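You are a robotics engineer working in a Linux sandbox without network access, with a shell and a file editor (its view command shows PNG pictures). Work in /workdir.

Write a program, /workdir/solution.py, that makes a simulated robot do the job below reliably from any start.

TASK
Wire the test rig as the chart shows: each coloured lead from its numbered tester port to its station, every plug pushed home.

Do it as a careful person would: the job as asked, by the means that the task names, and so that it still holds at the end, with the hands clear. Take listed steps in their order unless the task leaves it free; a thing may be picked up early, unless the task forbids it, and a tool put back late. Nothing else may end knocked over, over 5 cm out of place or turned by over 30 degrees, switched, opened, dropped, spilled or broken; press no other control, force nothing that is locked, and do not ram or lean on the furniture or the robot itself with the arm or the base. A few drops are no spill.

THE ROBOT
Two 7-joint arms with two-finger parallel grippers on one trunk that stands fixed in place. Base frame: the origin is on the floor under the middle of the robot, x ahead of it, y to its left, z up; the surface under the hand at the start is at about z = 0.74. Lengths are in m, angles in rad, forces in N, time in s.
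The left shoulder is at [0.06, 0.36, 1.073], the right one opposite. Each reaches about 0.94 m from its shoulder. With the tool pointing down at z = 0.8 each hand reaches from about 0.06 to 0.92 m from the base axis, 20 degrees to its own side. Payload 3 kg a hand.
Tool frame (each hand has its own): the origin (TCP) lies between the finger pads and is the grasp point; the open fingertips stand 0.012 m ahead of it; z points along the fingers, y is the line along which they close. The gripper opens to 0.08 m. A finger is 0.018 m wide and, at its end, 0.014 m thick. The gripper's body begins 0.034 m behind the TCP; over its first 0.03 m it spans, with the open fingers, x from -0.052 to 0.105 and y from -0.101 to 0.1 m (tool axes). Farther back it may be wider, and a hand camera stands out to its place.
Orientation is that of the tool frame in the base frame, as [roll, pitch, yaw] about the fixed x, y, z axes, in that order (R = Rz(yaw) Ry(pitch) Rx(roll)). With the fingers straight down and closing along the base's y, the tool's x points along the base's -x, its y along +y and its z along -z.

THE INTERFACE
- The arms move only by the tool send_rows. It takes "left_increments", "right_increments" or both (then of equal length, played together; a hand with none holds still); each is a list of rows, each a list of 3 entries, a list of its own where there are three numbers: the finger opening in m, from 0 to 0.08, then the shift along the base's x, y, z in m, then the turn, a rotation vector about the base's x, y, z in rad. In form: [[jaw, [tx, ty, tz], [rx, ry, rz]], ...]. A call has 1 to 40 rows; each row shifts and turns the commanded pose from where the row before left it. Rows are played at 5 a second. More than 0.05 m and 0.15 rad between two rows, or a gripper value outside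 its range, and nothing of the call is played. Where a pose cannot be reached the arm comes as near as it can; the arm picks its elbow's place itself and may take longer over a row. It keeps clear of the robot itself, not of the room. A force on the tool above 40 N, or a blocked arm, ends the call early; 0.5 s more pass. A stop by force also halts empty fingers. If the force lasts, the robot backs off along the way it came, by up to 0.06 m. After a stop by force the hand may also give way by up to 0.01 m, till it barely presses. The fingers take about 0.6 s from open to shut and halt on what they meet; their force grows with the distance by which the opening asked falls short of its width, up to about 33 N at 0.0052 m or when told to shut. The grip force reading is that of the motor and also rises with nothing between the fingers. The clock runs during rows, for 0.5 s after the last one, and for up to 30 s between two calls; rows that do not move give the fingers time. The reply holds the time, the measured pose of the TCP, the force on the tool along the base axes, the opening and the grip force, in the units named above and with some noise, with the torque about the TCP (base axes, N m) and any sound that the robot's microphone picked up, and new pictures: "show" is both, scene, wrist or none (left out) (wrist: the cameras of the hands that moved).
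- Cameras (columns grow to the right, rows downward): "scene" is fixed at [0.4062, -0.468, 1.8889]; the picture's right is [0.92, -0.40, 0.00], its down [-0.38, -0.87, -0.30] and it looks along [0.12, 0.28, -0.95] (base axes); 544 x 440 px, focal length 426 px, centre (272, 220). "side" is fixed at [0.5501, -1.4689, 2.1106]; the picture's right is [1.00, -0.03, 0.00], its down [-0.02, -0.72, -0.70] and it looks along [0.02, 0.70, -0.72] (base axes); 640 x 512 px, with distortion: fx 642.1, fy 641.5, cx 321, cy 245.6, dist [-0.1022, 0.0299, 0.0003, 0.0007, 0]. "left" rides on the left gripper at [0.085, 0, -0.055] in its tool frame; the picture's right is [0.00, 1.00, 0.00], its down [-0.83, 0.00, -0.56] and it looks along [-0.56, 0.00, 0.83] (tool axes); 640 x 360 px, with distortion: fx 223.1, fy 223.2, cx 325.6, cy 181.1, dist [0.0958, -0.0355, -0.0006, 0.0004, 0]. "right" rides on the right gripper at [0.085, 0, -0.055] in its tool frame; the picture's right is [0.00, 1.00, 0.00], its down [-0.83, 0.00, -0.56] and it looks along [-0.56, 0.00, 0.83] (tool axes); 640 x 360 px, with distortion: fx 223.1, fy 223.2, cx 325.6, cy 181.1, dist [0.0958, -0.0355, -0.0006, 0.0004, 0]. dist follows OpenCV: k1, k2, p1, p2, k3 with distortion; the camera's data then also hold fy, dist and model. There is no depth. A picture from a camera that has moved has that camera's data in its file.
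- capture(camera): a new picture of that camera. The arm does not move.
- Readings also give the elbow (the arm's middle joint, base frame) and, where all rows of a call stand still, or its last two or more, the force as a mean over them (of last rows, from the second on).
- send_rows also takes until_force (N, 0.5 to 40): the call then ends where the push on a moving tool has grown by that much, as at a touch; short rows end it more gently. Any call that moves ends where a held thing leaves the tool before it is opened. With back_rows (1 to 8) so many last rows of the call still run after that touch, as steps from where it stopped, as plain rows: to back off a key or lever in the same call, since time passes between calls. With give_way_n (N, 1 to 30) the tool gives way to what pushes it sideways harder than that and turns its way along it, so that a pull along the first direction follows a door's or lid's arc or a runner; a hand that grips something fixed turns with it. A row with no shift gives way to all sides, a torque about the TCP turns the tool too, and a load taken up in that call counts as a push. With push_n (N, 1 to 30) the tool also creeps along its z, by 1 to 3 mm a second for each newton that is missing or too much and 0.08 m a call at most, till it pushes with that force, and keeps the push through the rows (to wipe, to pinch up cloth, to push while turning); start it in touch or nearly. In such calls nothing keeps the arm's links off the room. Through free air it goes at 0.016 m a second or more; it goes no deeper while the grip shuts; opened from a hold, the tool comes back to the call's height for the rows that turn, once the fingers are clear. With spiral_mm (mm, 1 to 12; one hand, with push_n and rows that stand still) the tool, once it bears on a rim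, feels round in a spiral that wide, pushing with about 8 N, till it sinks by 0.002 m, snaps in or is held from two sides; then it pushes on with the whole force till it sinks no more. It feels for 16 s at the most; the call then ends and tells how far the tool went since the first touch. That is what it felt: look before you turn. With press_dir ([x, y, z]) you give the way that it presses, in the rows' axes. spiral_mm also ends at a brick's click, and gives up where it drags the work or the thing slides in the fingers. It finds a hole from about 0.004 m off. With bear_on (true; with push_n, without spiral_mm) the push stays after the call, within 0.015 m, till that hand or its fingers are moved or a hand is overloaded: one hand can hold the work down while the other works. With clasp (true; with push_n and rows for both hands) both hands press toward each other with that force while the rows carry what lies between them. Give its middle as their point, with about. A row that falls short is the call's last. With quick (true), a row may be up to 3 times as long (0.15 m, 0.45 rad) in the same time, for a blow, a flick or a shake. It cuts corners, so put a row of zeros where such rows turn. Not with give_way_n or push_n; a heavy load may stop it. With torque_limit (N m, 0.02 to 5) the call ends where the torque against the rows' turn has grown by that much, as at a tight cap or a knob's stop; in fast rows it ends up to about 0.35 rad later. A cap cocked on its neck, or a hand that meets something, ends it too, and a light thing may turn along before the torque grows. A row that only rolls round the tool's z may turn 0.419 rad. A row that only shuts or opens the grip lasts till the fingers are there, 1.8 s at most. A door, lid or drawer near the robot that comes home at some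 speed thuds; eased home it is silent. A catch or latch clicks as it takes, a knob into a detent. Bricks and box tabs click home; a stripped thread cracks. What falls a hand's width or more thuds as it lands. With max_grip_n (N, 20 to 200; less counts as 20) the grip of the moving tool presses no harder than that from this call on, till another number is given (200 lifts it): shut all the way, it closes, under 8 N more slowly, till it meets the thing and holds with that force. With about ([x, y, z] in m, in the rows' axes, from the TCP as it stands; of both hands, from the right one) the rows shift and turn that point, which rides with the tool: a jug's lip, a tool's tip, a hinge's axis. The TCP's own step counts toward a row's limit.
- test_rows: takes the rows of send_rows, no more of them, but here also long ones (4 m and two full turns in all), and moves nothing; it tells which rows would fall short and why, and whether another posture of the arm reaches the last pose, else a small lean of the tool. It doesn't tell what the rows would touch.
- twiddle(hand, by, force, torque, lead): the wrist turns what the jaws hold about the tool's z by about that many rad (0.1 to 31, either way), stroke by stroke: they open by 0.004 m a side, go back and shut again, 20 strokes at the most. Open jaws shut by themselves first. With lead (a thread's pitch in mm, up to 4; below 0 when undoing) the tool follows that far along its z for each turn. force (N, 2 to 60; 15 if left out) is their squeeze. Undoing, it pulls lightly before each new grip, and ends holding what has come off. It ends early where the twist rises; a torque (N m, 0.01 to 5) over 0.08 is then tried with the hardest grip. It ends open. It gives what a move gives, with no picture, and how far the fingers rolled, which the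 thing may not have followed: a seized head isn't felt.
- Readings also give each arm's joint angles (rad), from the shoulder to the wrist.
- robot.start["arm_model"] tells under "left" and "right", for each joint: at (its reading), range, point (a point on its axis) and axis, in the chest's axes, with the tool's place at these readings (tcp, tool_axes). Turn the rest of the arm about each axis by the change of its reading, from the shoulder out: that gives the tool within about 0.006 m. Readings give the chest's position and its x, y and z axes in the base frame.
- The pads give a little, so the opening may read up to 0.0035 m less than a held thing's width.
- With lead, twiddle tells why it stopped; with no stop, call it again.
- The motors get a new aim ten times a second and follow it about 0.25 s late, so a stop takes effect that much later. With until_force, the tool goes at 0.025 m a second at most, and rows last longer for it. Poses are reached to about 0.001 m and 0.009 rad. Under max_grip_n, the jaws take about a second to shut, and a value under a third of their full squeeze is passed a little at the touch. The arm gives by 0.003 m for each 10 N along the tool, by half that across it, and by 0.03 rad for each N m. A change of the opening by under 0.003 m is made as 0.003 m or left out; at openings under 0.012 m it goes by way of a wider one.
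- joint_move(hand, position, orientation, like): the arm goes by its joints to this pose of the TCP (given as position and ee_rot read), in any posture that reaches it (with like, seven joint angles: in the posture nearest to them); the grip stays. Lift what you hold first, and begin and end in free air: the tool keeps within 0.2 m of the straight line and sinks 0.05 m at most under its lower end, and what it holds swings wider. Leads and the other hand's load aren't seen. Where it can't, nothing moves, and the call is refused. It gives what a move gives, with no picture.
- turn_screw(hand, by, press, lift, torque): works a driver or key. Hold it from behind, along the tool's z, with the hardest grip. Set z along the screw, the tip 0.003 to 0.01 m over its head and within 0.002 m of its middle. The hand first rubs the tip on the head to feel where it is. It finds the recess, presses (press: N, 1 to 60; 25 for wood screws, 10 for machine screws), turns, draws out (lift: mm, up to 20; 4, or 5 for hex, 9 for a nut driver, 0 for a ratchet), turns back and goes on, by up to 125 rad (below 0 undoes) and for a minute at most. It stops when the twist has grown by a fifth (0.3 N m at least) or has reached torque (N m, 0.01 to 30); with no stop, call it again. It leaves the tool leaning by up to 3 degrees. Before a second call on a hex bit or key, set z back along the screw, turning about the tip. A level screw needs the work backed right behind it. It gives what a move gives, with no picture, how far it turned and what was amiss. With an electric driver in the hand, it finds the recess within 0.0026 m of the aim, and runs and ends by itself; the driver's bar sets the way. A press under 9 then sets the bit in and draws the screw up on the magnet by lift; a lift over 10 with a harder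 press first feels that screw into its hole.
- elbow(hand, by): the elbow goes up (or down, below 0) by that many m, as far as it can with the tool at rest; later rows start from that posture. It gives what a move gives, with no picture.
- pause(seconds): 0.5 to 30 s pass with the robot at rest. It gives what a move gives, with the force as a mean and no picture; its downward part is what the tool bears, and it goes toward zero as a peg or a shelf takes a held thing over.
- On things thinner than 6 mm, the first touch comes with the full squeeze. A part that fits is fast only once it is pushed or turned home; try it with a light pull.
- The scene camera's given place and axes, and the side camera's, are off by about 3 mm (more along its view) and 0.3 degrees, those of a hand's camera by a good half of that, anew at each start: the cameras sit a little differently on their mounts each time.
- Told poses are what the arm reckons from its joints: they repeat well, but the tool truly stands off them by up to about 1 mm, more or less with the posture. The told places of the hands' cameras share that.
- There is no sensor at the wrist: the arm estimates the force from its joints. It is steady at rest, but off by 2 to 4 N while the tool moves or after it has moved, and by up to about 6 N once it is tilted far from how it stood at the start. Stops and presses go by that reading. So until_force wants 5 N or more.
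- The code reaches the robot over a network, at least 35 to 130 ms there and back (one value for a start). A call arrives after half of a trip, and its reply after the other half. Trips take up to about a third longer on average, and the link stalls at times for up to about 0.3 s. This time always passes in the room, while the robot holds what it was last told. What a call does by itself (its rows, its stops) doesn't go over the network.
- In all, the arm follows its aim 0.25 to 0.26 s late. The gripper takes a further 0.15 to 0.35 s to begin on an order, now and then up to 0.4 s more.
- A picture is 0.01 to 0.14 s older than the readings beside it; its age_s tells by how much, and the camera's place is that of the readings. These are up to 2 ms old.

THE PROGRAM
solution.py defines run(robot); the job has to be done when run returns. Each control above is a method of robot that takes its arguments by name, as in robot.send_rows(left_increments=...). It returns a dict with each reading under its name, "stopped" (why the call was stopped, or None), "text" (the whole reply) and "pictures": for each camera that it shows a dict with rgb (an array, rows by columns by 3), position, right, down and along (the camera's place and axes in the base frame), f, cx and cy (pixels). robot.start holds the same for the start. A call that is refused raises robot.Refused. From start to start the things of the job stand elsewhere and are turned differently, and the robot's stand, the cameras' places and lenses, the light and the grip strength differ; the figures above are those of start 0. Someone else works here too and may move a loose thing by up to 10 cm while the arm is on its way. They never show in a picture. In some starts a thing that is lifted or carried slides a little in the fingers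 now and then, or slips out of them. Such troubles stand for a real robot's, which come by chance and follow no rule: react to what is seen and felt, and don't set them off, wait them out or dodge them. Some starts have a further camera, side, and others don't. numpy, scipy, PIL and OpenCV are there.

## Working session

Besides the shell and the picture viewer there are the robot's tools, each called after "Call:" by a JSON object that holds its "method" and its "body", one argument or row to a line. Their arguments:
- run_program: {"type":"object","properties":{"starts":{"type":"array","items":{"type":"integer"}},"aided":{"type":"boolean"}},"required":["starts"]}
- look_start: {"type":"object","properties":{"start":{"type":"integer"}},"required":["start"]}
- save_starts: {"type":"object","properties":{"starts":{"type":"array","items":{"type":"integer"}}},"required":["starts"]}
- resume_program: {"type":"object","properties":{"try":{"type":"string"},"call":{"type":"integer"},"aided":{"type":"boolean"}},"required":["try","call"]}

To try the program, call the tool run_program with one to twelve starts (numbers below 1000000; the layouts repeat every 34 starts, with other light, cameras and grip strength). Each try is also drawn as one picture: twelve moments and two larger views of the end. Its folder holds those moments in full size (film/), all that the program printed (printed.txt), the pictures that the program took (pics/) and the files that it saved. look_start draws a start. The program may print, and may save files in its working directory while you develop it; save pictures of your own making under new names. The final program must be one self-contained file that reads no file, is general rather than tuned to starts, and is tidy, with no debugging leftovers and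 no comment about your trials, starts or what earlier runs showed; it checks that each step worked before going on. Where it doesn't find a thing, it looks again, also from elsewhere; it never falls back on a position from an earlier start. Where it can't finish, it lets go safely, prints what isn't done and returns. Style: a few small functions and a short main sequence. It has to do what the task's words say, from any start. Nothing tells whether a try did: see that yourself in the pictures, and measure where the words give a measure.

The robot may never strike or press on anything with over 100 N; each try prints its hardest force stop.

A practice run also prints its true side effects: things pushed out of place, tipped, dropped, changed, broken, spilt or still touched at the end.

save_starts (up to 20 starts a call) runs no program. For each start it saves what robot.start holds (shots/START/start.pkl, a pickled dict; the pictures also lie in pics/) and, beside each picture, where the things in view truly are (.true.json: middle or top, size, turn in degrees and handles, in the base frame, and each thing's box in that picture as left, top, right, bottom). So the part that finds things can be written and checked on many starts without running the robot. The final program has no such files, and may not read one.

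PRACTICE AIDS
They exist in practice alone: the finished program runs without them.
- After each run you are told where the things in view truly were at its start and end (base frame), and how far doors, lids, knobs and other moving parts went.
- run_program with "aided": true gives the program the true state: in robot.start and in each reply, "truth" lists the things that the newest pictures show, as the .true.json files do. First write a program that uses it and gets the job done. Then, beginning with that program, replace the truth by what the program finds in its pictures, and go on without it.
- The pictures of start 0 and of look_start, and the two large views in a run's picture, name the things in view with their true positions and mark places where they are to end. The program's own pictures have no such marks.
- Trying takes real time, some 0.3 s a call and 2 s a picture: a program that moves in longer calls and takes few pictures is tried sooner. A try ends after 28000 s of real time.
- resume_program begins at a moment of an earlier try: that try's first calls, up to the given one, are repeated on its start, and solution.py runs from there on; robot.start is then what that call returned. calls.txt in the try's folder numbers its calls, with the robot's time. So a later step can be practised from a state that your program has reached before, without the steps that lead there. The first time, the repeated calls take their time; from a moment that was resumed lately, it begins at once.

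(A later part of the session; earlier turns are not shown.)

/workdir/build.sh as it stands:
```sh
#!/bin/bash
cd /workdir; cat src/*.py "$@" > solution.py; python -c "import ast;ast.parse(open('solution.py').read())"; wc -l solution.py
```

Call:
{"method": "run_program", "body": {
  "starts": [228,203,356,443]
}}

```text
start 228: the program ran to its end; ended at 956 s after 484 calls; force stops 0; side effects: none; picture: runs/047_start228/film.png
truly, at the start (base frame, m): red lead middle [0.496, -0.354, 0.743]; red plug middle [0.468, -0.164, 0.747], turned 14.0 degrees; red plug middle [0.523, -0.544, 0.747], turned -178.0 degrees; white lead middle [0.642, -0.5, 0.743]; white plug middle [0.636, -0.308, 0.747], turned 5.0 degrees; white plug middle [0.646, -0.692, 0.747], turned 173.0 degrees; blue lead middle [0.632, 0.068, 0.743]; blue plug middle [0.632, 0.26, 0.747], turned 7.0 degrees; blue plug middle [0.63, -0.124, 0.747], turned 168.0 degrees; green lead middle [0.749, -0.435, 0.749]; green plug middle [0.732, -0.25, 0.747], turned 177.0 degrees; green plug middle [0.736, -0.621, 0.747], turned -15.0 degrees; orange lead middle [0.755, -0.5, 0.748]; orange plug middle [0.76, -0.311, 0.747], turned -175.0 degrees; orange plug middle [0.735, -0.688, 0.747], turned -6.0 degrees; yellow lead middle [0.607, 0.141, 0.743]
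truly, at the end (base frame, m): red lead middle [0.467, 0.15, 0.748]; red plug middle [0.448, 0.335, 0.751], turned -45.0 degrees; red plug middle [0.459, -0.035, 0.751], turned -92.0 degrees; white lead middle [0.421, -0.308, 0.744]; white plug middle [0.421, -0.5, 0.747], turned -2.0 degrees; white plug middle [0.423, -0.118, 0.749], turned 89.0 degrees; blue lead middle [0.518, 0.139, 0.743]; blue plug middle [0.503, 0.329, 0.748], turned -41.0 degrees; blue plug middle [0.516, -0.052, 0.747], turned -3.0 degrees; green lead middle [0.749, -0.435, 0.749]; green plug middle [0.732, -0.25, 0.747], turned 177.0 degrees; green plug middle [0.736, -0.621, 0.747], turned -15.0 degrees; orange lead middle [0.755, -0.5, 0.748]; orange plug middle [0.76, -0.311, 0.747], turned -175.0 degrees; orange plug middle [0.735, -0.688, 0.747], turned -6.0 degrees; yellow lead middle [0.369, -0.159, 0.743]
All leads are wired as the chart shows.

start 203: the program ran to its end; ended at 1117 s after 600 calls; force stops 0; side effects: none; picture: runs/047_start203/film.png
truly, at the start (base frame, m): red lead middle [0.46, -0.183, 0.743]; red plug middle [0.506, 0.003, 0.747], turned -8.0 degrees; red plug middle [0.413, -0.369, 0.747], turned 160.0 degrees; white lead middle [0.683, -0.357, 0.743]; white plug middle [0.73, -0.173, 0.747], turned 173.0 degrees; white plug middle [0.66, -0.544, 0.747], turned -175.0 degrees; blue lead middle [0.697, 0.291, 0.743]; blue plug middle [0.673, 0.481, 0.747], turned 12.0 degrees; blue plug middle [0.718, 0.1, 0.747], turned 13.0 degrees; green lead middle [0.61, -0.25, 0.743]; green plug middle [0.586, -0.06, 0.747], turned 11.0 degrees; green plug middle [0.632, -0.441, 0.747], turned -179.0 degrees; orange lead middle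 [0.687, -0.263, 0.744]; orange plug middle [0.69, -0.073, 0.747], turned -166.0 degrees; orange plug middle [0.696, -0.453, 0.747], turned -9.0 degrees; yellow lead middle [0.573, 0.21, 0.743]
truly, at the end (base frame, m): red lead middle [0.663, 0.131, 0.753]; red plug middle [0.76, 0.22, 0.78], turned -91.0 degrees; red plug middle [0.748, 0.068, 0.747], turned -54.0 degrees; white lead middle [0.421, -0.117, 0.744]; white plug middle [0.424, -0.309, 0.747], turned -176.0 degrees; white plug middle [0.432, 0.073, 0.748], turned 64.0 degrees; blue lead middle [0.492, 0.287, 0.743]; blue plug middle [0.491, 0.478, 0.748], turned -77.0 degrees; blue plug middle [0.491, 0.095, 0.747], turned 10.0 degrees; green lead middle [0.451, -0.368, 0.743]; green plug middle [0.454, -0.176, 0.747], turned 176.0 degrees; green plug middle [0.452, -0.559, 0.748], turned -104.0 degrees; orange lead middle [0.696, -0.264, 0.743]; orange plug middle [0.69, -0.072, 0.747], turned 1.0 degrees; orange plug middle [0.697, -0.455, 0.747], turned 179.0 degrees; yellow lead middle [0.573, 0.21, 0.743]
All leads are wired as the chart shows.

start 356: the program ran to its end; ended at 662 s after 364 calls; force stops 0; side effects: none; picture: runs/047_start356/film.png
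truly, at the start (base frame, m): red lead middle [0.59, -0.407, 0.743]; red plug middle [0.557, -0.219, 0.747], turned 20.0 degrees; red plug middle [0.622, -0.597, 0.747], turned -175.0 degrees; white lead middle [0.557, -0.318, 0.745]; white plug middle [0.575, -0.127, 0.747], turned 172.0 degrees; white plug middle [0.531, -0.508, 0.747], turned -6.0 degrees; blue lead middle [0.567, 0.136, 0.743]; blue plug middle [0.526, 0.323, 0.747], turned 19.0 degrees; blue plug middle [0.607, -0.051, 0.747], turned -180.0 degrees; green lead middle [0.72, -0.274, 0.743]; green plug middle [0.719, -0.082, 0.747], turned 4.0 degrees; green plug middle [0.72, -0.466, 0.747], turned 172.0 degrees; orange lead middle [0.689, -0.347, 0.743]; orange plug middle [0.695, -0.156, 0.747], turned 1.0 degrees; orange plug middle [0.681, -0.539, 0.747], turned 170.0 degrees; yellow lead middle [0.649, 0.204, 0.744]
truly, at the end (base frame, m): red lead middle [0.656, 0.088, 0.753]; red plug middle [0.76, 0.17, 0.78], turned 179.0 degrees; red plug middle [0.738, 0.01, 0.75], turned -59.0 degrees; white lead middle [0.436, -0.202, 0.743]; white plug middle [0.422, -0.012, 0.747], turned -2.0 degrees; white plug middle [0.43, -0.394, 0.747], turned 176.0 degrees; blue lead middle [0.487, 0.239, 0.744]; blue plug middle [0.482, 0.43, 0.749], turned -80.0 degrees; blue plug middle [0.485, 0.047, 0.747], turned -1.0 degrees; green lead middle [0.72, -0.274, 0.743]; green plug middle [0.719, -0.082, 0.747], turned 4.0 degrees; green plug middle [0.72, -0.466, 0.747], turned 172.0 degrees; orange lead middle [0.689, -0.347, 0.743]; orange plug middle [0.695, -0.156, 0.747], turned 1.0 degrees; orange plug middle [0.681, -0.539, 0.747], turned 170.0 degrees; yellow lead middle [0.377, -0.058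, 0.743]
All leads are wired as the chart shows.

start 443: the program ran to its end; ended at 657 s after 344 calls; force stops 0; side effects: none; picture: runs/047_start443/film.png
truly, at the start (base frame, m): red lead middle [0.527, -0.241, 0.743]; red plug middle [0.484, -0.055, 0.747], turned 19.0 degrees; red plug middle [0.57, -0.428, 0.747], turned -173.0 degrees; white lead middle [0.717, -0.203, 0.743]; white plug middle [0.706, -0.012, 0.747], turned 15.0 degrees; white plug middle [0.74, -0.394, 0.747], turned 174.0 degrees; blue lead middle [0.617, 0.15, 0.743]; blue plug middle [0.608, 0.341, 0.747], turned 9.0 degrees; blue plug middle [0.624, -0.042, 0.747], turned 170.0 degrees; green lead middle [0.646, -0.31, 0.743]; green plug middle [0.645, -0.119, 0.747], turned 4.0 degrees; green plug middle [0.646, -0.502, 0.747], turned 172.0 degrees; orange lead middle [0.729, -0.388, 0.744]; orange plug middle [0.724, -0.196, 0.747], turned 3.0 degrees; orange plug middle [0.741, -0.58, 0.747], turned 177.0 degrees; yellow lead middle [0.518, 0.124, 0.743]
truly, at the end (base frame, m): red lead middle [0.654, 0.105, 0.753]; red plug middle [0.744, 0.019, 0.75], turned 106.0 degrees; red plug middle [0.751, 0.183, 0.748], turned 64.0 degrees; white lead middle [0.717, -0.203, 0.743]; white plug middle [0.706, -0.012, 0.747], turned 15.0 degrees; white plug middle [0.74, -0.394, 0.747], turned 174.0 degrees; blue lead middle [0.433, 0.239, 0.743]; blue plug middle [0.422, 0.43, 0.748], turned -71.0 degrees; blue plug middle [0.437, 0.047, 0.747], turned 1.0 degrees; green lead middle [0.433, -0.257, 0.744]; green plug middle [0.448, -0.065, 0.747], turned 173.0 degrees; green plug middle [0.422, -0.447, 0.748], turned -96.0 degrees; orange lead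 middle [0.729, -0.388, 0.744]; orange plug middle [0.724, -0.196, 0.747], turned 3.0 degrees; orange plug middle [0.741, -0.58, 0.747], turned 177.0 degrees; yellow lead middle [0.472, -0.067, 0.749]
All leads are wired as the chart shows.
```

```bash
cd /workdir; for r in runs/047_*; do echo == $r; grep -E '^(TEST|WIRE|MAP|PICK|PINCH|RAKE|PULL|LOWER|Trying|STATE| INSERT|   !!)' $r/out.txt | python -c "
import sys,re
c=None
for l in sys.stdin:
    l=l.rstrip()
    if l.startswith('TEST'): c=l.split()[1][0]
    if l.startswith('MAP'): l=l.split('|')[0]+' '.join(x for x in l.split('|')[1].split() if x[0]==c)
    print(l[:100],end=' ## ')
print()"; done
```

```text
== runs/047_start203
MAP 0 t79 c52  ## TEST red [ 0.77163176 -0.03997517  0.74      ] ## PINCH left red [0.268 0.043 0.013] 1.31 0.026 ## LOWER [0.465 0.14 ] [ 0.465 -0.2  ] ## MAP 1 t147 c81  ## PINCH right white [ 0.112 -0.507  0.013] -1.44 0.026 ## LOWER [ 0.34 -0.22] [0.34 0.12] ## MAP 2 t214 c110  ## PINCH left blue [0.097 0.522 0.013] 1.57 0.026 ## LOWER [0.28 0.18] [0.28 0.52] ## MAP 3 t284 c141  ## PINCH right green [ 0.14  -0.402  0.013] -1.44 0.026 ## LOWER [ 0.32 -0.18] [ 0.32 -0.52] ## MAP 4 t347 c170  ## MAP 5 t366 c182  ## MAP 6 t382 c194 r(0.48,0.18) r(0.47,-0.20) ## PINCH left red [ 0.468 -0.162  0.013] -1.29 0.018 ## LOWER [0.24 0.18] [0.24 0.52] ## MAP 7 t449 c225 r(0.24,0.56) r(0.25,0.18) ## PINCH left red [0.24  0.556 0.013] 1.57 0.026 ## LOWER [0.32 0.18] [0.32 0.52] ## MAP 8 t512 c254 r(0.32,0.52) r(0.33,0.16) ## PICK left red [0.328 0.157 0.007] -1.18 ## LOWER [0.253 0.048] [0.06 0.26] ##  INSERT True ## MAP 9 t603 c310 r(0.29,0.04) ## STATE 8 home 0.2 ## PULL left 8 ##    !! 626.1  pop ## LOWER [0.38 0.18] [0.38 0.52] ## MAP 10 t674 c341 r(0.39,0.15) r(0.38,0.53) ## PICK left red [0.39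  0.154 0.007] -1.31 ## LOWER [0.253 0.048] [0.059 0.26 ] ##  INSERT True ## MAP 11 t764 c393 r(0.29,0.04) ## STATE 8 home -0.0 ## PULL left 8 ##    !! 786.4  pop ## LOWER [0.32 0.18] [0.32 0.52] ## MAP 12 t838 c424 r(0.32,0.16) r(0.33,0.53) ## PICK left red [0.325 0.528 0.007] 1.57 ## LOWER [ 0.203 -0.   ] [0.06 0.26] ##  INSERT True ## MAP 13 t933 c480 r(0.23,-0.02) ## PICK left red [ 0.23  -0.02   0.007] -1.44 ##  INSERT True ## WIRE [] ## STATE 8 home 3.0 ## PULL left 8 ##    !! 1025.6  pop ##  INSERT True ## STATE 8 home -0.2 ##    !! 1076.8  pop ## STATE 0 proud inf ## PULL left 0 ## Trying anew: the fingers did not close on the lead alone ## STATE 0 proud inf ## 
== runs/047_start228
MAP 0 t79 c52  ## TEST red [ 0.77228556 -0.19039461  0.74      ] ## PINCH right red [0.306 0.025 0.013] 1.7 0.026 ## LOWER [ 0.465 -0.14 ] [0.465 0.2  ] ## MAP 1 t143 c82  ## PINCH right white [ 0.125 -0.506  0.013] -1.44 0.026 ## LOWER [ 0.35 -0.26] [0.35 0.08] ## MAP 2 t210 c111  ## PINCH left yellow [0.166 0.524 0.013] 1.57 0.026 ## LOWER [0.39 0.18] [ 0.39 -0.16] ## MAP 3 t278 c142  ## PINCH left blue [0.142 0.45  0.013] 1.57 0.026 ## LOWER [0.27 0.18] [0.27 0.52] ## MAP 4 t348 c173  ## MAP 5 t368 c185  ## MAP 6 t386 c197 r(0.46,-0.19) r(0.46,0.20) ## PICK left red [ 0.463 -0.186  0.007] -1.57 ## Trying anew: the arm fell short ## MAP 7 t429 c218  ## MAP 8 t447 c230 r(0.46,-0.18) r(0.46,0.20) ## PICK left red [0.464 0.198 0.007] 1.57 ## LOWER [0.253 0.048] [0.06 0.26] ##  INSERT True ## MAP 9 t545 c286 r(0.29,0.03) ## STATE 8 home 1.0 ## PULL left 8 ##    !! 571.4  pop ## LOWER [0.32 0.18] [0.32 0.52] ## MAP 10 t634 c319 r(0.32,0.14) r(0.32,0.53) ## PICK left red [0.32  0.144 0.007] -1.44 ## LOWER [0.237 0.031] [0.06 0.26] ##  INSERT True ## MAP 11 t728 c375 r(0.27,0.02) ## STATE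 8 home 0.6 ## PULL left 8 ##    !! 753.0  pop ## LOWER [0.32 0.18] [0.32 0.52] ## MAP 12 t803 c407 r(0.33,0.15) r(0.32,0.53) ## PICK left red [0.328 0.151 0.007] -1.44 ## LOWER [0.237 0.031] [0.059 0.26 ] ##  INSERT True ## MAP 13 t898 c462 r(0.27,0.02) ## STATE 8 home 1.2 ## PULL left 8 ##    !! 921.8  pop ## LOWER [0.32 0.18] [0.32 0.52] ## WIRE ['red'] ## 
== runs/047_start356
MAP 0 t80 c52  ## TEST red [ 0.77239897 -0.08986701  0.74      ] ## PINCH right red [ 0.15  -0.508  0.013] -1.31 0.026 ## LOWER [ 0.465 -0.14 ] [0.465 0.2  ] ## MAP 1 t145 c81  ## PINCH right white [ 0.197 -0.036  0.013] 1.31 0.026 ## LOWER [ 0.35 -0.26] [0.35 0.08] ## MAP 2 t209 c111  ## PINCH left blue [0.247 0.412 0.013] 1.7 0.026 ## LOWER [0.29 0.18] [0.29 0.52] ## MAP 3 t270 c140  ## PINCH left yellow [0.141 0.478 0.013] 1.57 0.026 ## LOWER [0.38 0.18] [ 0.38 -0.16] ## MAP 4 t336 c169  ## MAP 5 t357 c181  ## MAP 6 t372 c193 r(0.47,0.19) r(0.46,-0.19) ## PICK left red [ 0.463 -0.192  0.007] -1.57 ## LOWER [0.237 0.031] [0.06 0.26] ##  INSERT True ## MAP 7 t465 c246 r(0.27,0.01) ## PICK left red [0.266 0.012 0.007] -1.83 ##  INSERT True ## WIRE [] ## STATE 8 home 2.0 ## PULL left 8 ##    !! 560.7  pop ##  INSERT True ## STATE 8 home -1.0 ##    !! 612.3  pop ## STATE 0 proud inf ## PULL left 0 ## Trying anew: the fingers did not close on the lead alone ## STATE 0 proud inf ## 
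== runs/047_start443
MAP 0 t86 c52  ## TEST red [ 0.77278298 -0.09026902  0.74      ] ## PINCH right red [ 0.204 -0.338  0.013] -1.31 0.026 ## LOWER [ 0.465 -0.14 ] [0.465 0.2  ] ## MAP 1 t156 c81  ## PINCH left blue [0.163 0.432 0.013] 1.57 0.026 ## LOWER [0.35 0.18] [0.35 0.52] ## MAP 2 t220 c110  ## PINCH right green [ 0.126 -0.413  0.013] -1.44 0.026 ## LOWER [ 0.35 -0.02] [ 0.35 -0.36] ## MAP 3 t284 c139  ## PINCH right yellow [0.222 0.027 0.013] -1.31 0.026 ## LOWER [0.39 0.06] [ 0.39 -0.28] ## Trying anew: the arm fell short ## MAP 4 t367 c172  ## MAP 5 t386 c184  ## MAP 6 t402 c196 r(0.47,0.20) r(0.47,-0.18) ## PICK left red [0.466 0.198 0.007] 1.57 ## LOWER [ 0.185 -0.014] [0.061 0.26 ] ##  INSERT True ## MAP 7 t494 c250 r(0.21,-0.03) ## PICK left red [ 0.21  -0.034  0.007] -1.83 ##  INSERT True ## WIRE [] ##    !! 564.0  pop ## STATE 8 proud inf ## PULL left 8 ## Trying anew: the fingers did not close on the lead alone ## STATE 8 proud inf ##    !! 613.3  pop ## STATE 0 proud inf ## PULL left 0 ## Trying anew: the fingers did not close on the lead alone ## STATE 0 proud inf ## 
```

```bash
cd /workdir; grep -A22 '^PINCH right yellow' runs/047_start443/out.txt | cut -c1-230; grep -A8 '^PICK left red \[ 0.463 -0.186' runs/047_start228/out.txt | cut -c1-200
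```

```text
PINCH right yellow [0.222 0.027 0.013] -1.31 0.026
   move right t 290.5 [ 0.556 -0.083  0.843 -1.308  0.1  ] err [-0.2  0.5 -0.2 -4.  -6. ] F [-1.1  0.4  2.7] w 0.0259 q [ 0.4  0.4  0.2  2.1 -0.3  0.6  2. ] 
   move right t 292.4 [ 0.551 -0.063  0.798 -1.308  0.   ] err [ 0.1 -0.   0.3  4.8 -0. ] F [0.3 0.5 2.8] w 0.0259 q [ 0.5  0.5  0.1  2.1 -0.1  0.5  1.9] 
   move right t 293.4 [ 0.551 -0.063  0.771 -1.308  0.   ] err [ 0.1 -0.6 -0.2 -4.2 -0. ] F [ 1.  -0.6  2.3] w 0.0259 q [ 0.5  0.6  0.   2.1 -0.   0.4  1.9] 
   move right t 295.9 [ 0.551 -0.063  0.753 -1.308  0.   ] err [ 0.1  0.4  0.1  4.8 -0. ] F [-0.4 -0.1  2.8] w 0.0259 q [ 0.6  0.6 -0.   2.1  0.   0.4  1.8] 
 w 0.013
   move right t 314.7 [ 0.52   0.053  1.15  -1.304  0.1  ] err [-0.7  0.4  0.4 -0.4  1. ] F [0.8 0.7 1.3] w 0.013 q [ 0.8  0.2 -0.   1.6 -0.1  1.4  2.1] 
LOWER [0.39 0.06] [ 0.39 -0.28]
   move right t 317.4 [ 0.383 -0.03   1.15  -1.57   0.   ] err [ 0.4  0.6 -0.4 -2.4  2. ] F [0.5 1.4 2.3] w 0.013 q [ 2.6  0.8 -2.1  2.2  0.6  1.5  1.8] 
   JOINT right 327.5 [ 0.383 -0.03   1.15 ] [-0.6  1.4  2.2  2.1 -1.1  2.  -3. ] 
   move right t 333.5 [ 0.383 -0.37   0.766 -1.57   0.   ] err [ -0.6  72.5 120.5   4.6  -0. ] F [-0.1  1.5  1.4] w 0.013 q [-1.7  1.4  1.7  2.8 -1.4  1.5 -3.6] SHORT
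Trying anew: the arm fell short
   move right t 337.1 [ 0.551 -0.063  0.833 -1.308  0.2  ] err [ 0.5 -0.3  1.2 -2.2 -1. ] F [-0.3 -0.1  2.1] w 0.013 q [-0.6  1.4  1.4  2.  -1.5  1.5 -3.6] 
   move right t 338.7 [ 0.551 -0.063  0.773 -1.308  0.   ] err [ 0.9 -0.4  4.4 -0.1 14. ] F [0.8 0.4 2. ] w 0.013 q [-0.7  1.5  1.3  2.  -1.6  1.3 -3.6] 
   move right t 341.6 [ 0.551 -0.063  0.756 -1.308  0.   ] err [-0.5  1.  -0.8 -2.2  4. ] F [ 0.4 -0.7  3.6] w 0.013 q [-0.6  1.4  1.3  2.  -1.6  1.2 -3.6] 
   move right t 345.9 [ 0.538 -0.014  0.98  -1.311  0.1  ] err [ 0.4 -0.5  0.3 -2.1 -4. ] F [0.6 0.6 0.5] w 0.026 q [-0.5  1.2  1.6  1.9 -1.2  1.6 -3.6] 
   test right right hand would fall short: row 1, 2 (row 1: joint 7 at its end (1 is at the shoulder); short by 0.243 m and 
   JOINT right 351.5 [ 0.34  -0.53   1.073] [ 0.1 -0.9 -0.6  2.7 -0.5  1.3 -0.1] 
   move left t 354.5 [ 0.483  0.03   1.13   0.001 -0.1  ] err [ 0.4  0.8  0.7  4.5 -1. ] F [-1.  -1.6  1.6] w 0.0799 q [ 0.3 -0.   0.3  1.9  0.1  1.3  0.6] 
   move left t 357.1 [ 0.483  0.29   1.13   0.001 -0.1  ] err [-1.  -0.1  0.1  3.4 -1. ] F [-0.6 -1.6  1.1] w 0.0799 q [ 0.1 -0.3  0.   2.3  0.   1.3  0.2] 
   move left t 360.1 [0.34  0.53  1.073 0.    0.   ] err [-0.3  0.3 -0.5 -1.6  2. ] F [ 0.  -1.6 -0.3] w 0.0799 q [-0.1 -0.8 -0.4  2.7 -0.3  1.2 -0.3] 
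   move right t 363.1 [ 0.483 -0.21   1.13   0.001 -0.1  ] err [ 0.8 -0.5  0.3 -1.5 -0. ] F [-0.8  0.5  2.7] w 0.08 q [ 0.5 -0.3 -0.2  2.2 -0.   1.3  0.4] 
   move right t 366.5 [ 0.483 -0.47   1.13   0.001 -0.1  ] err [-0.2 -0.3 -0.1  0.7 -0. ] F [0.5 1.8 2.8] w 0.08 q [ 0.3 -0.4 -0.5  2.2 -0.2  1.3 -0.1] 
PICK left red [ 0.463 -0.186  0.007] -1.57
   move left t 394.3 [ 0.309 -0.364  0.977 -1.571  0.1  ] err [ 1.7  0.6  1.6 -1.1 -2. ] F [-1.   0.6 -0.3] w 0.0261 q [-1.4 -0.9  2.3  1.2  0.7  1.2 -0.6] 
   move left t 396.4 [ 0.399 -0.384  0.847 -1.571  0.1  ] err [-1.1 -0.4 -0.7 -1.3  1. ] F [-0.7  0.1  0. ] w 0.0261 q [-1.7 -1.3  2.4  0.7  0.8  1.2 -0.6] 
   move left t 398.9 [ 0.309 -0.384  0.847 -1.571  0.1  ] err [10.9 -1.2  0.4 -1.3  1. ] F [ 0.2 -0.1 -0.8] w 0.0261 q [-1.7 -1.   2.8  1.1  0.4  1.  -0.5] SHORT
Trying anew: the arm fell short
   move left t 400.3 [ 0.32  -0.335  0.98  -1.573  0.1  ] err [ 0.   0.3 -0.5  1.8  3. ] F [-0.3  0.4 -1. ] w 0.0261 q [-1.4 -0.8  2.4  1.4  0.6  1.1 -0.7] 
   move left t 405.6 [0.34  0.53  1.073 0.    0.   ] err [ 1.5  1.7  0.5  3.6 -3. ] F [-1.  -0.8 -0.7] w 0.08 q [-2.4  1.3  2.2  2.6 -0.9  1.7  0.3] 
   JOINT left 411.2 [0.34  0.53  1.073] [-0.5 -0.7 -0.   2.7 -0.   1.1 -0.5] 
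   move left t 415.3 [ 0.482 -0.07   1.13  -0.    -0.1  ] err [-1.5  0.5 -0.7  4.1  0. ] F [-0.2 -0.7 -1.4] w 0.08 q [-0.1  0.3  1.   1.7 -0.2  1.4  0.9] 
```

```bash
cd /workdir; ./build.sh; awk 'length>120{print FILENAME": "FNR": "length}' solution.py; python -m pyflakes solution.py 2>&1 | head; grep -n "open(\|pickle\|truth\|imwrite" solution.py; diff -r src_v8 src; cp -r src src_v9; cp solution.py solution_v9.py
```

```text
1198 solution.py
python3.13: No module named pyflakes
diff -r src_v8/c_leads.py src/c_leads.py
9c9
< MAP_OUT, MAP_ALONG = np.mgrid[0.004:0.5:MAP_CELL, -0.66:0.66:MAP_CELL]
---
> MAP_OUT, MAP_ALONG = np.mgrid[0.004:0.53:MAP_CELL, -0.66:0.66:MAP_CELL]
diff -r src_v8/e_survey.py src/e_survey.py
87c87
<     """Pictures of the whole bench from above; `shift` moves the viewpoints outward and toward the rig."""
---
>     """Pictures of the whole bench from above; `shift` moves the viewpoints toward the rig, and sideways too."""
90c90
<         stands = rig.point(0.29 - shift, (np.array([0.12, 0.38]) + shift) * arm.side, 0.39)
---
>         stands = rig.point(0.29 - shift, (np.array([0.12, 0.38]) + abs(shift)) * arm.side, 0.39)
diff -r src_v8/g_hands.py src/g_hands.py
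45c45
<     """Peels a loose lead off the bench till it hangs from the hand."""
---
>     """Peels a loose lead off the bench till it hangs from the hand, well inside the bench's front edge."""
46a47
>     top[0] = max(top[0], 0.38)
94c95,98
<         arm.move(shifted(arm.picked_at, 0, 0.08, 0.2), shifted(arm.picked_at, 0, 0.02), step=0.02)
---
>         above = shifted(arm.picked_at, 0, 0.08, 0.2)
>         if not arm.move(above, step=0.02):
>             arm.travel(above)
>         arm.move(shifted(arm.picked_at, 0, 0.02), step=0.02)
202c206
< def push_home(arm, rig, seated, wiggles):
---
> def push_home(arm, rig, seated):
208c212
<     for up in wiggles:
---
>     for up in WIGGLES:
222c226
<         outcome = push_home(arm, rig, seated, WIGGLES)
---
>         outcome = push_home(arm, rig, seated)
224c228,229
<             release_plug(arm)
---
>             let_go(arm, SOCKET_GAP)
>             arm.move(shifted(arm.pose, -0.02, 0.02), step=0.015)
235,240c240,243
< def release_plug(arm):
<     let_go(arm, SOCKET_GAP)
<     arm.move(shifted(arm.pose, -0.02, 0.02), step=0.015)
< 
< 
< def grasp_in_socket(arm, grasp):
---
> def pull_plug(arm, rig, index, back=0.001):
>     """Take a plug in its socket, `back` behind the grasp that put it in, and draw it out."""
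>     seated = seated_pose(rig, index)
>     grasp = shifted(seated, -back)
244,250c247
< 
< 
< def pull_plug(arm, rig, index):
<     """Take a seated plug by the grasp that put it in, and draw it out."""
<     seated = seated_pose(rig, index)
<     grasp_in_socket(arm, shifted(seated, -0.001))
<     arm.picked_at = skimming(rig.point(0.24, SOCKETS[index]), rig.yaw, 0)
---
>     arm.picked_at = skimming(rig.point(0.24, np.clip(SOCKETS[index], -0.2, 0.2)), rig.yaw, 0)
254,259c251,254
< def press_home(arm, rig, index):
<     """Take a plug that sticks out of its socket and push it home."""
<     seated = seated_pose(rig, index)
<     grasp_in_socket(arm, shifted(seated, -0.003))
<     push_home(arm, rig, seated, ())
<     release_plug(arm)
---
> def reseat(arm, rig, index):
>     """Draw out a plug that is not home, and put it in anew."""
>     pull_plug(arm, rig, index, 0.003)
>     return insert(arm, rig, seated_pose(rig, index))
diff -r src_v8/h_plan.py src/h_plan.py
130c130,132
<     crowding = np.clip(1 - bench.lookup(bench.room(colour), points) / 0.045, 0, 1) ** 2
---
>     room = bench.room(colour)
>     crowding = np.clip(1 - bench.lookup(room, points) / 0.045, 0, 1) ** 2
>     tangled = min((bench.lookup(room, bench.cord(colour)[0]) < 0.008).sum() / 100, 1)
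132a135
>     cost += 10 * tangled * np.maximum(lanes[:, 0] - 0.32, 0)  # a lead that comes along must not land at the edge
diff -r src_v8/z_main.py src/z_main.py
5a6
> VIEW_SHIFTS = (0, -0.08, 0.04, 0.08)  # where to look from after so many looks that gave no step
24c25
<     """Look at every plug that this arm put in, and press home any that stick out; gives the leads still amiss."""
---
>     """Look at every plug that this arm put in, and reseat any that stick out; gives the leads still amiss."""
30c31
<             attempt(job, press_home, arm, job.rig, index)
---
>             attempt(job, reseat, arm, job.rig, index)
45c46
<         bench = BenchMap(survey(job.arms, job.rig, 0.04 * stuck), job.rig)
---
>         bench = BenchMap(survey(job.arms, job.rig, VIEW_SHIFTS[stuck]), job.rig)
47c48
<         if stuck > 2:
---
>         if stuck == len(VIEW_SHIFTS):
```

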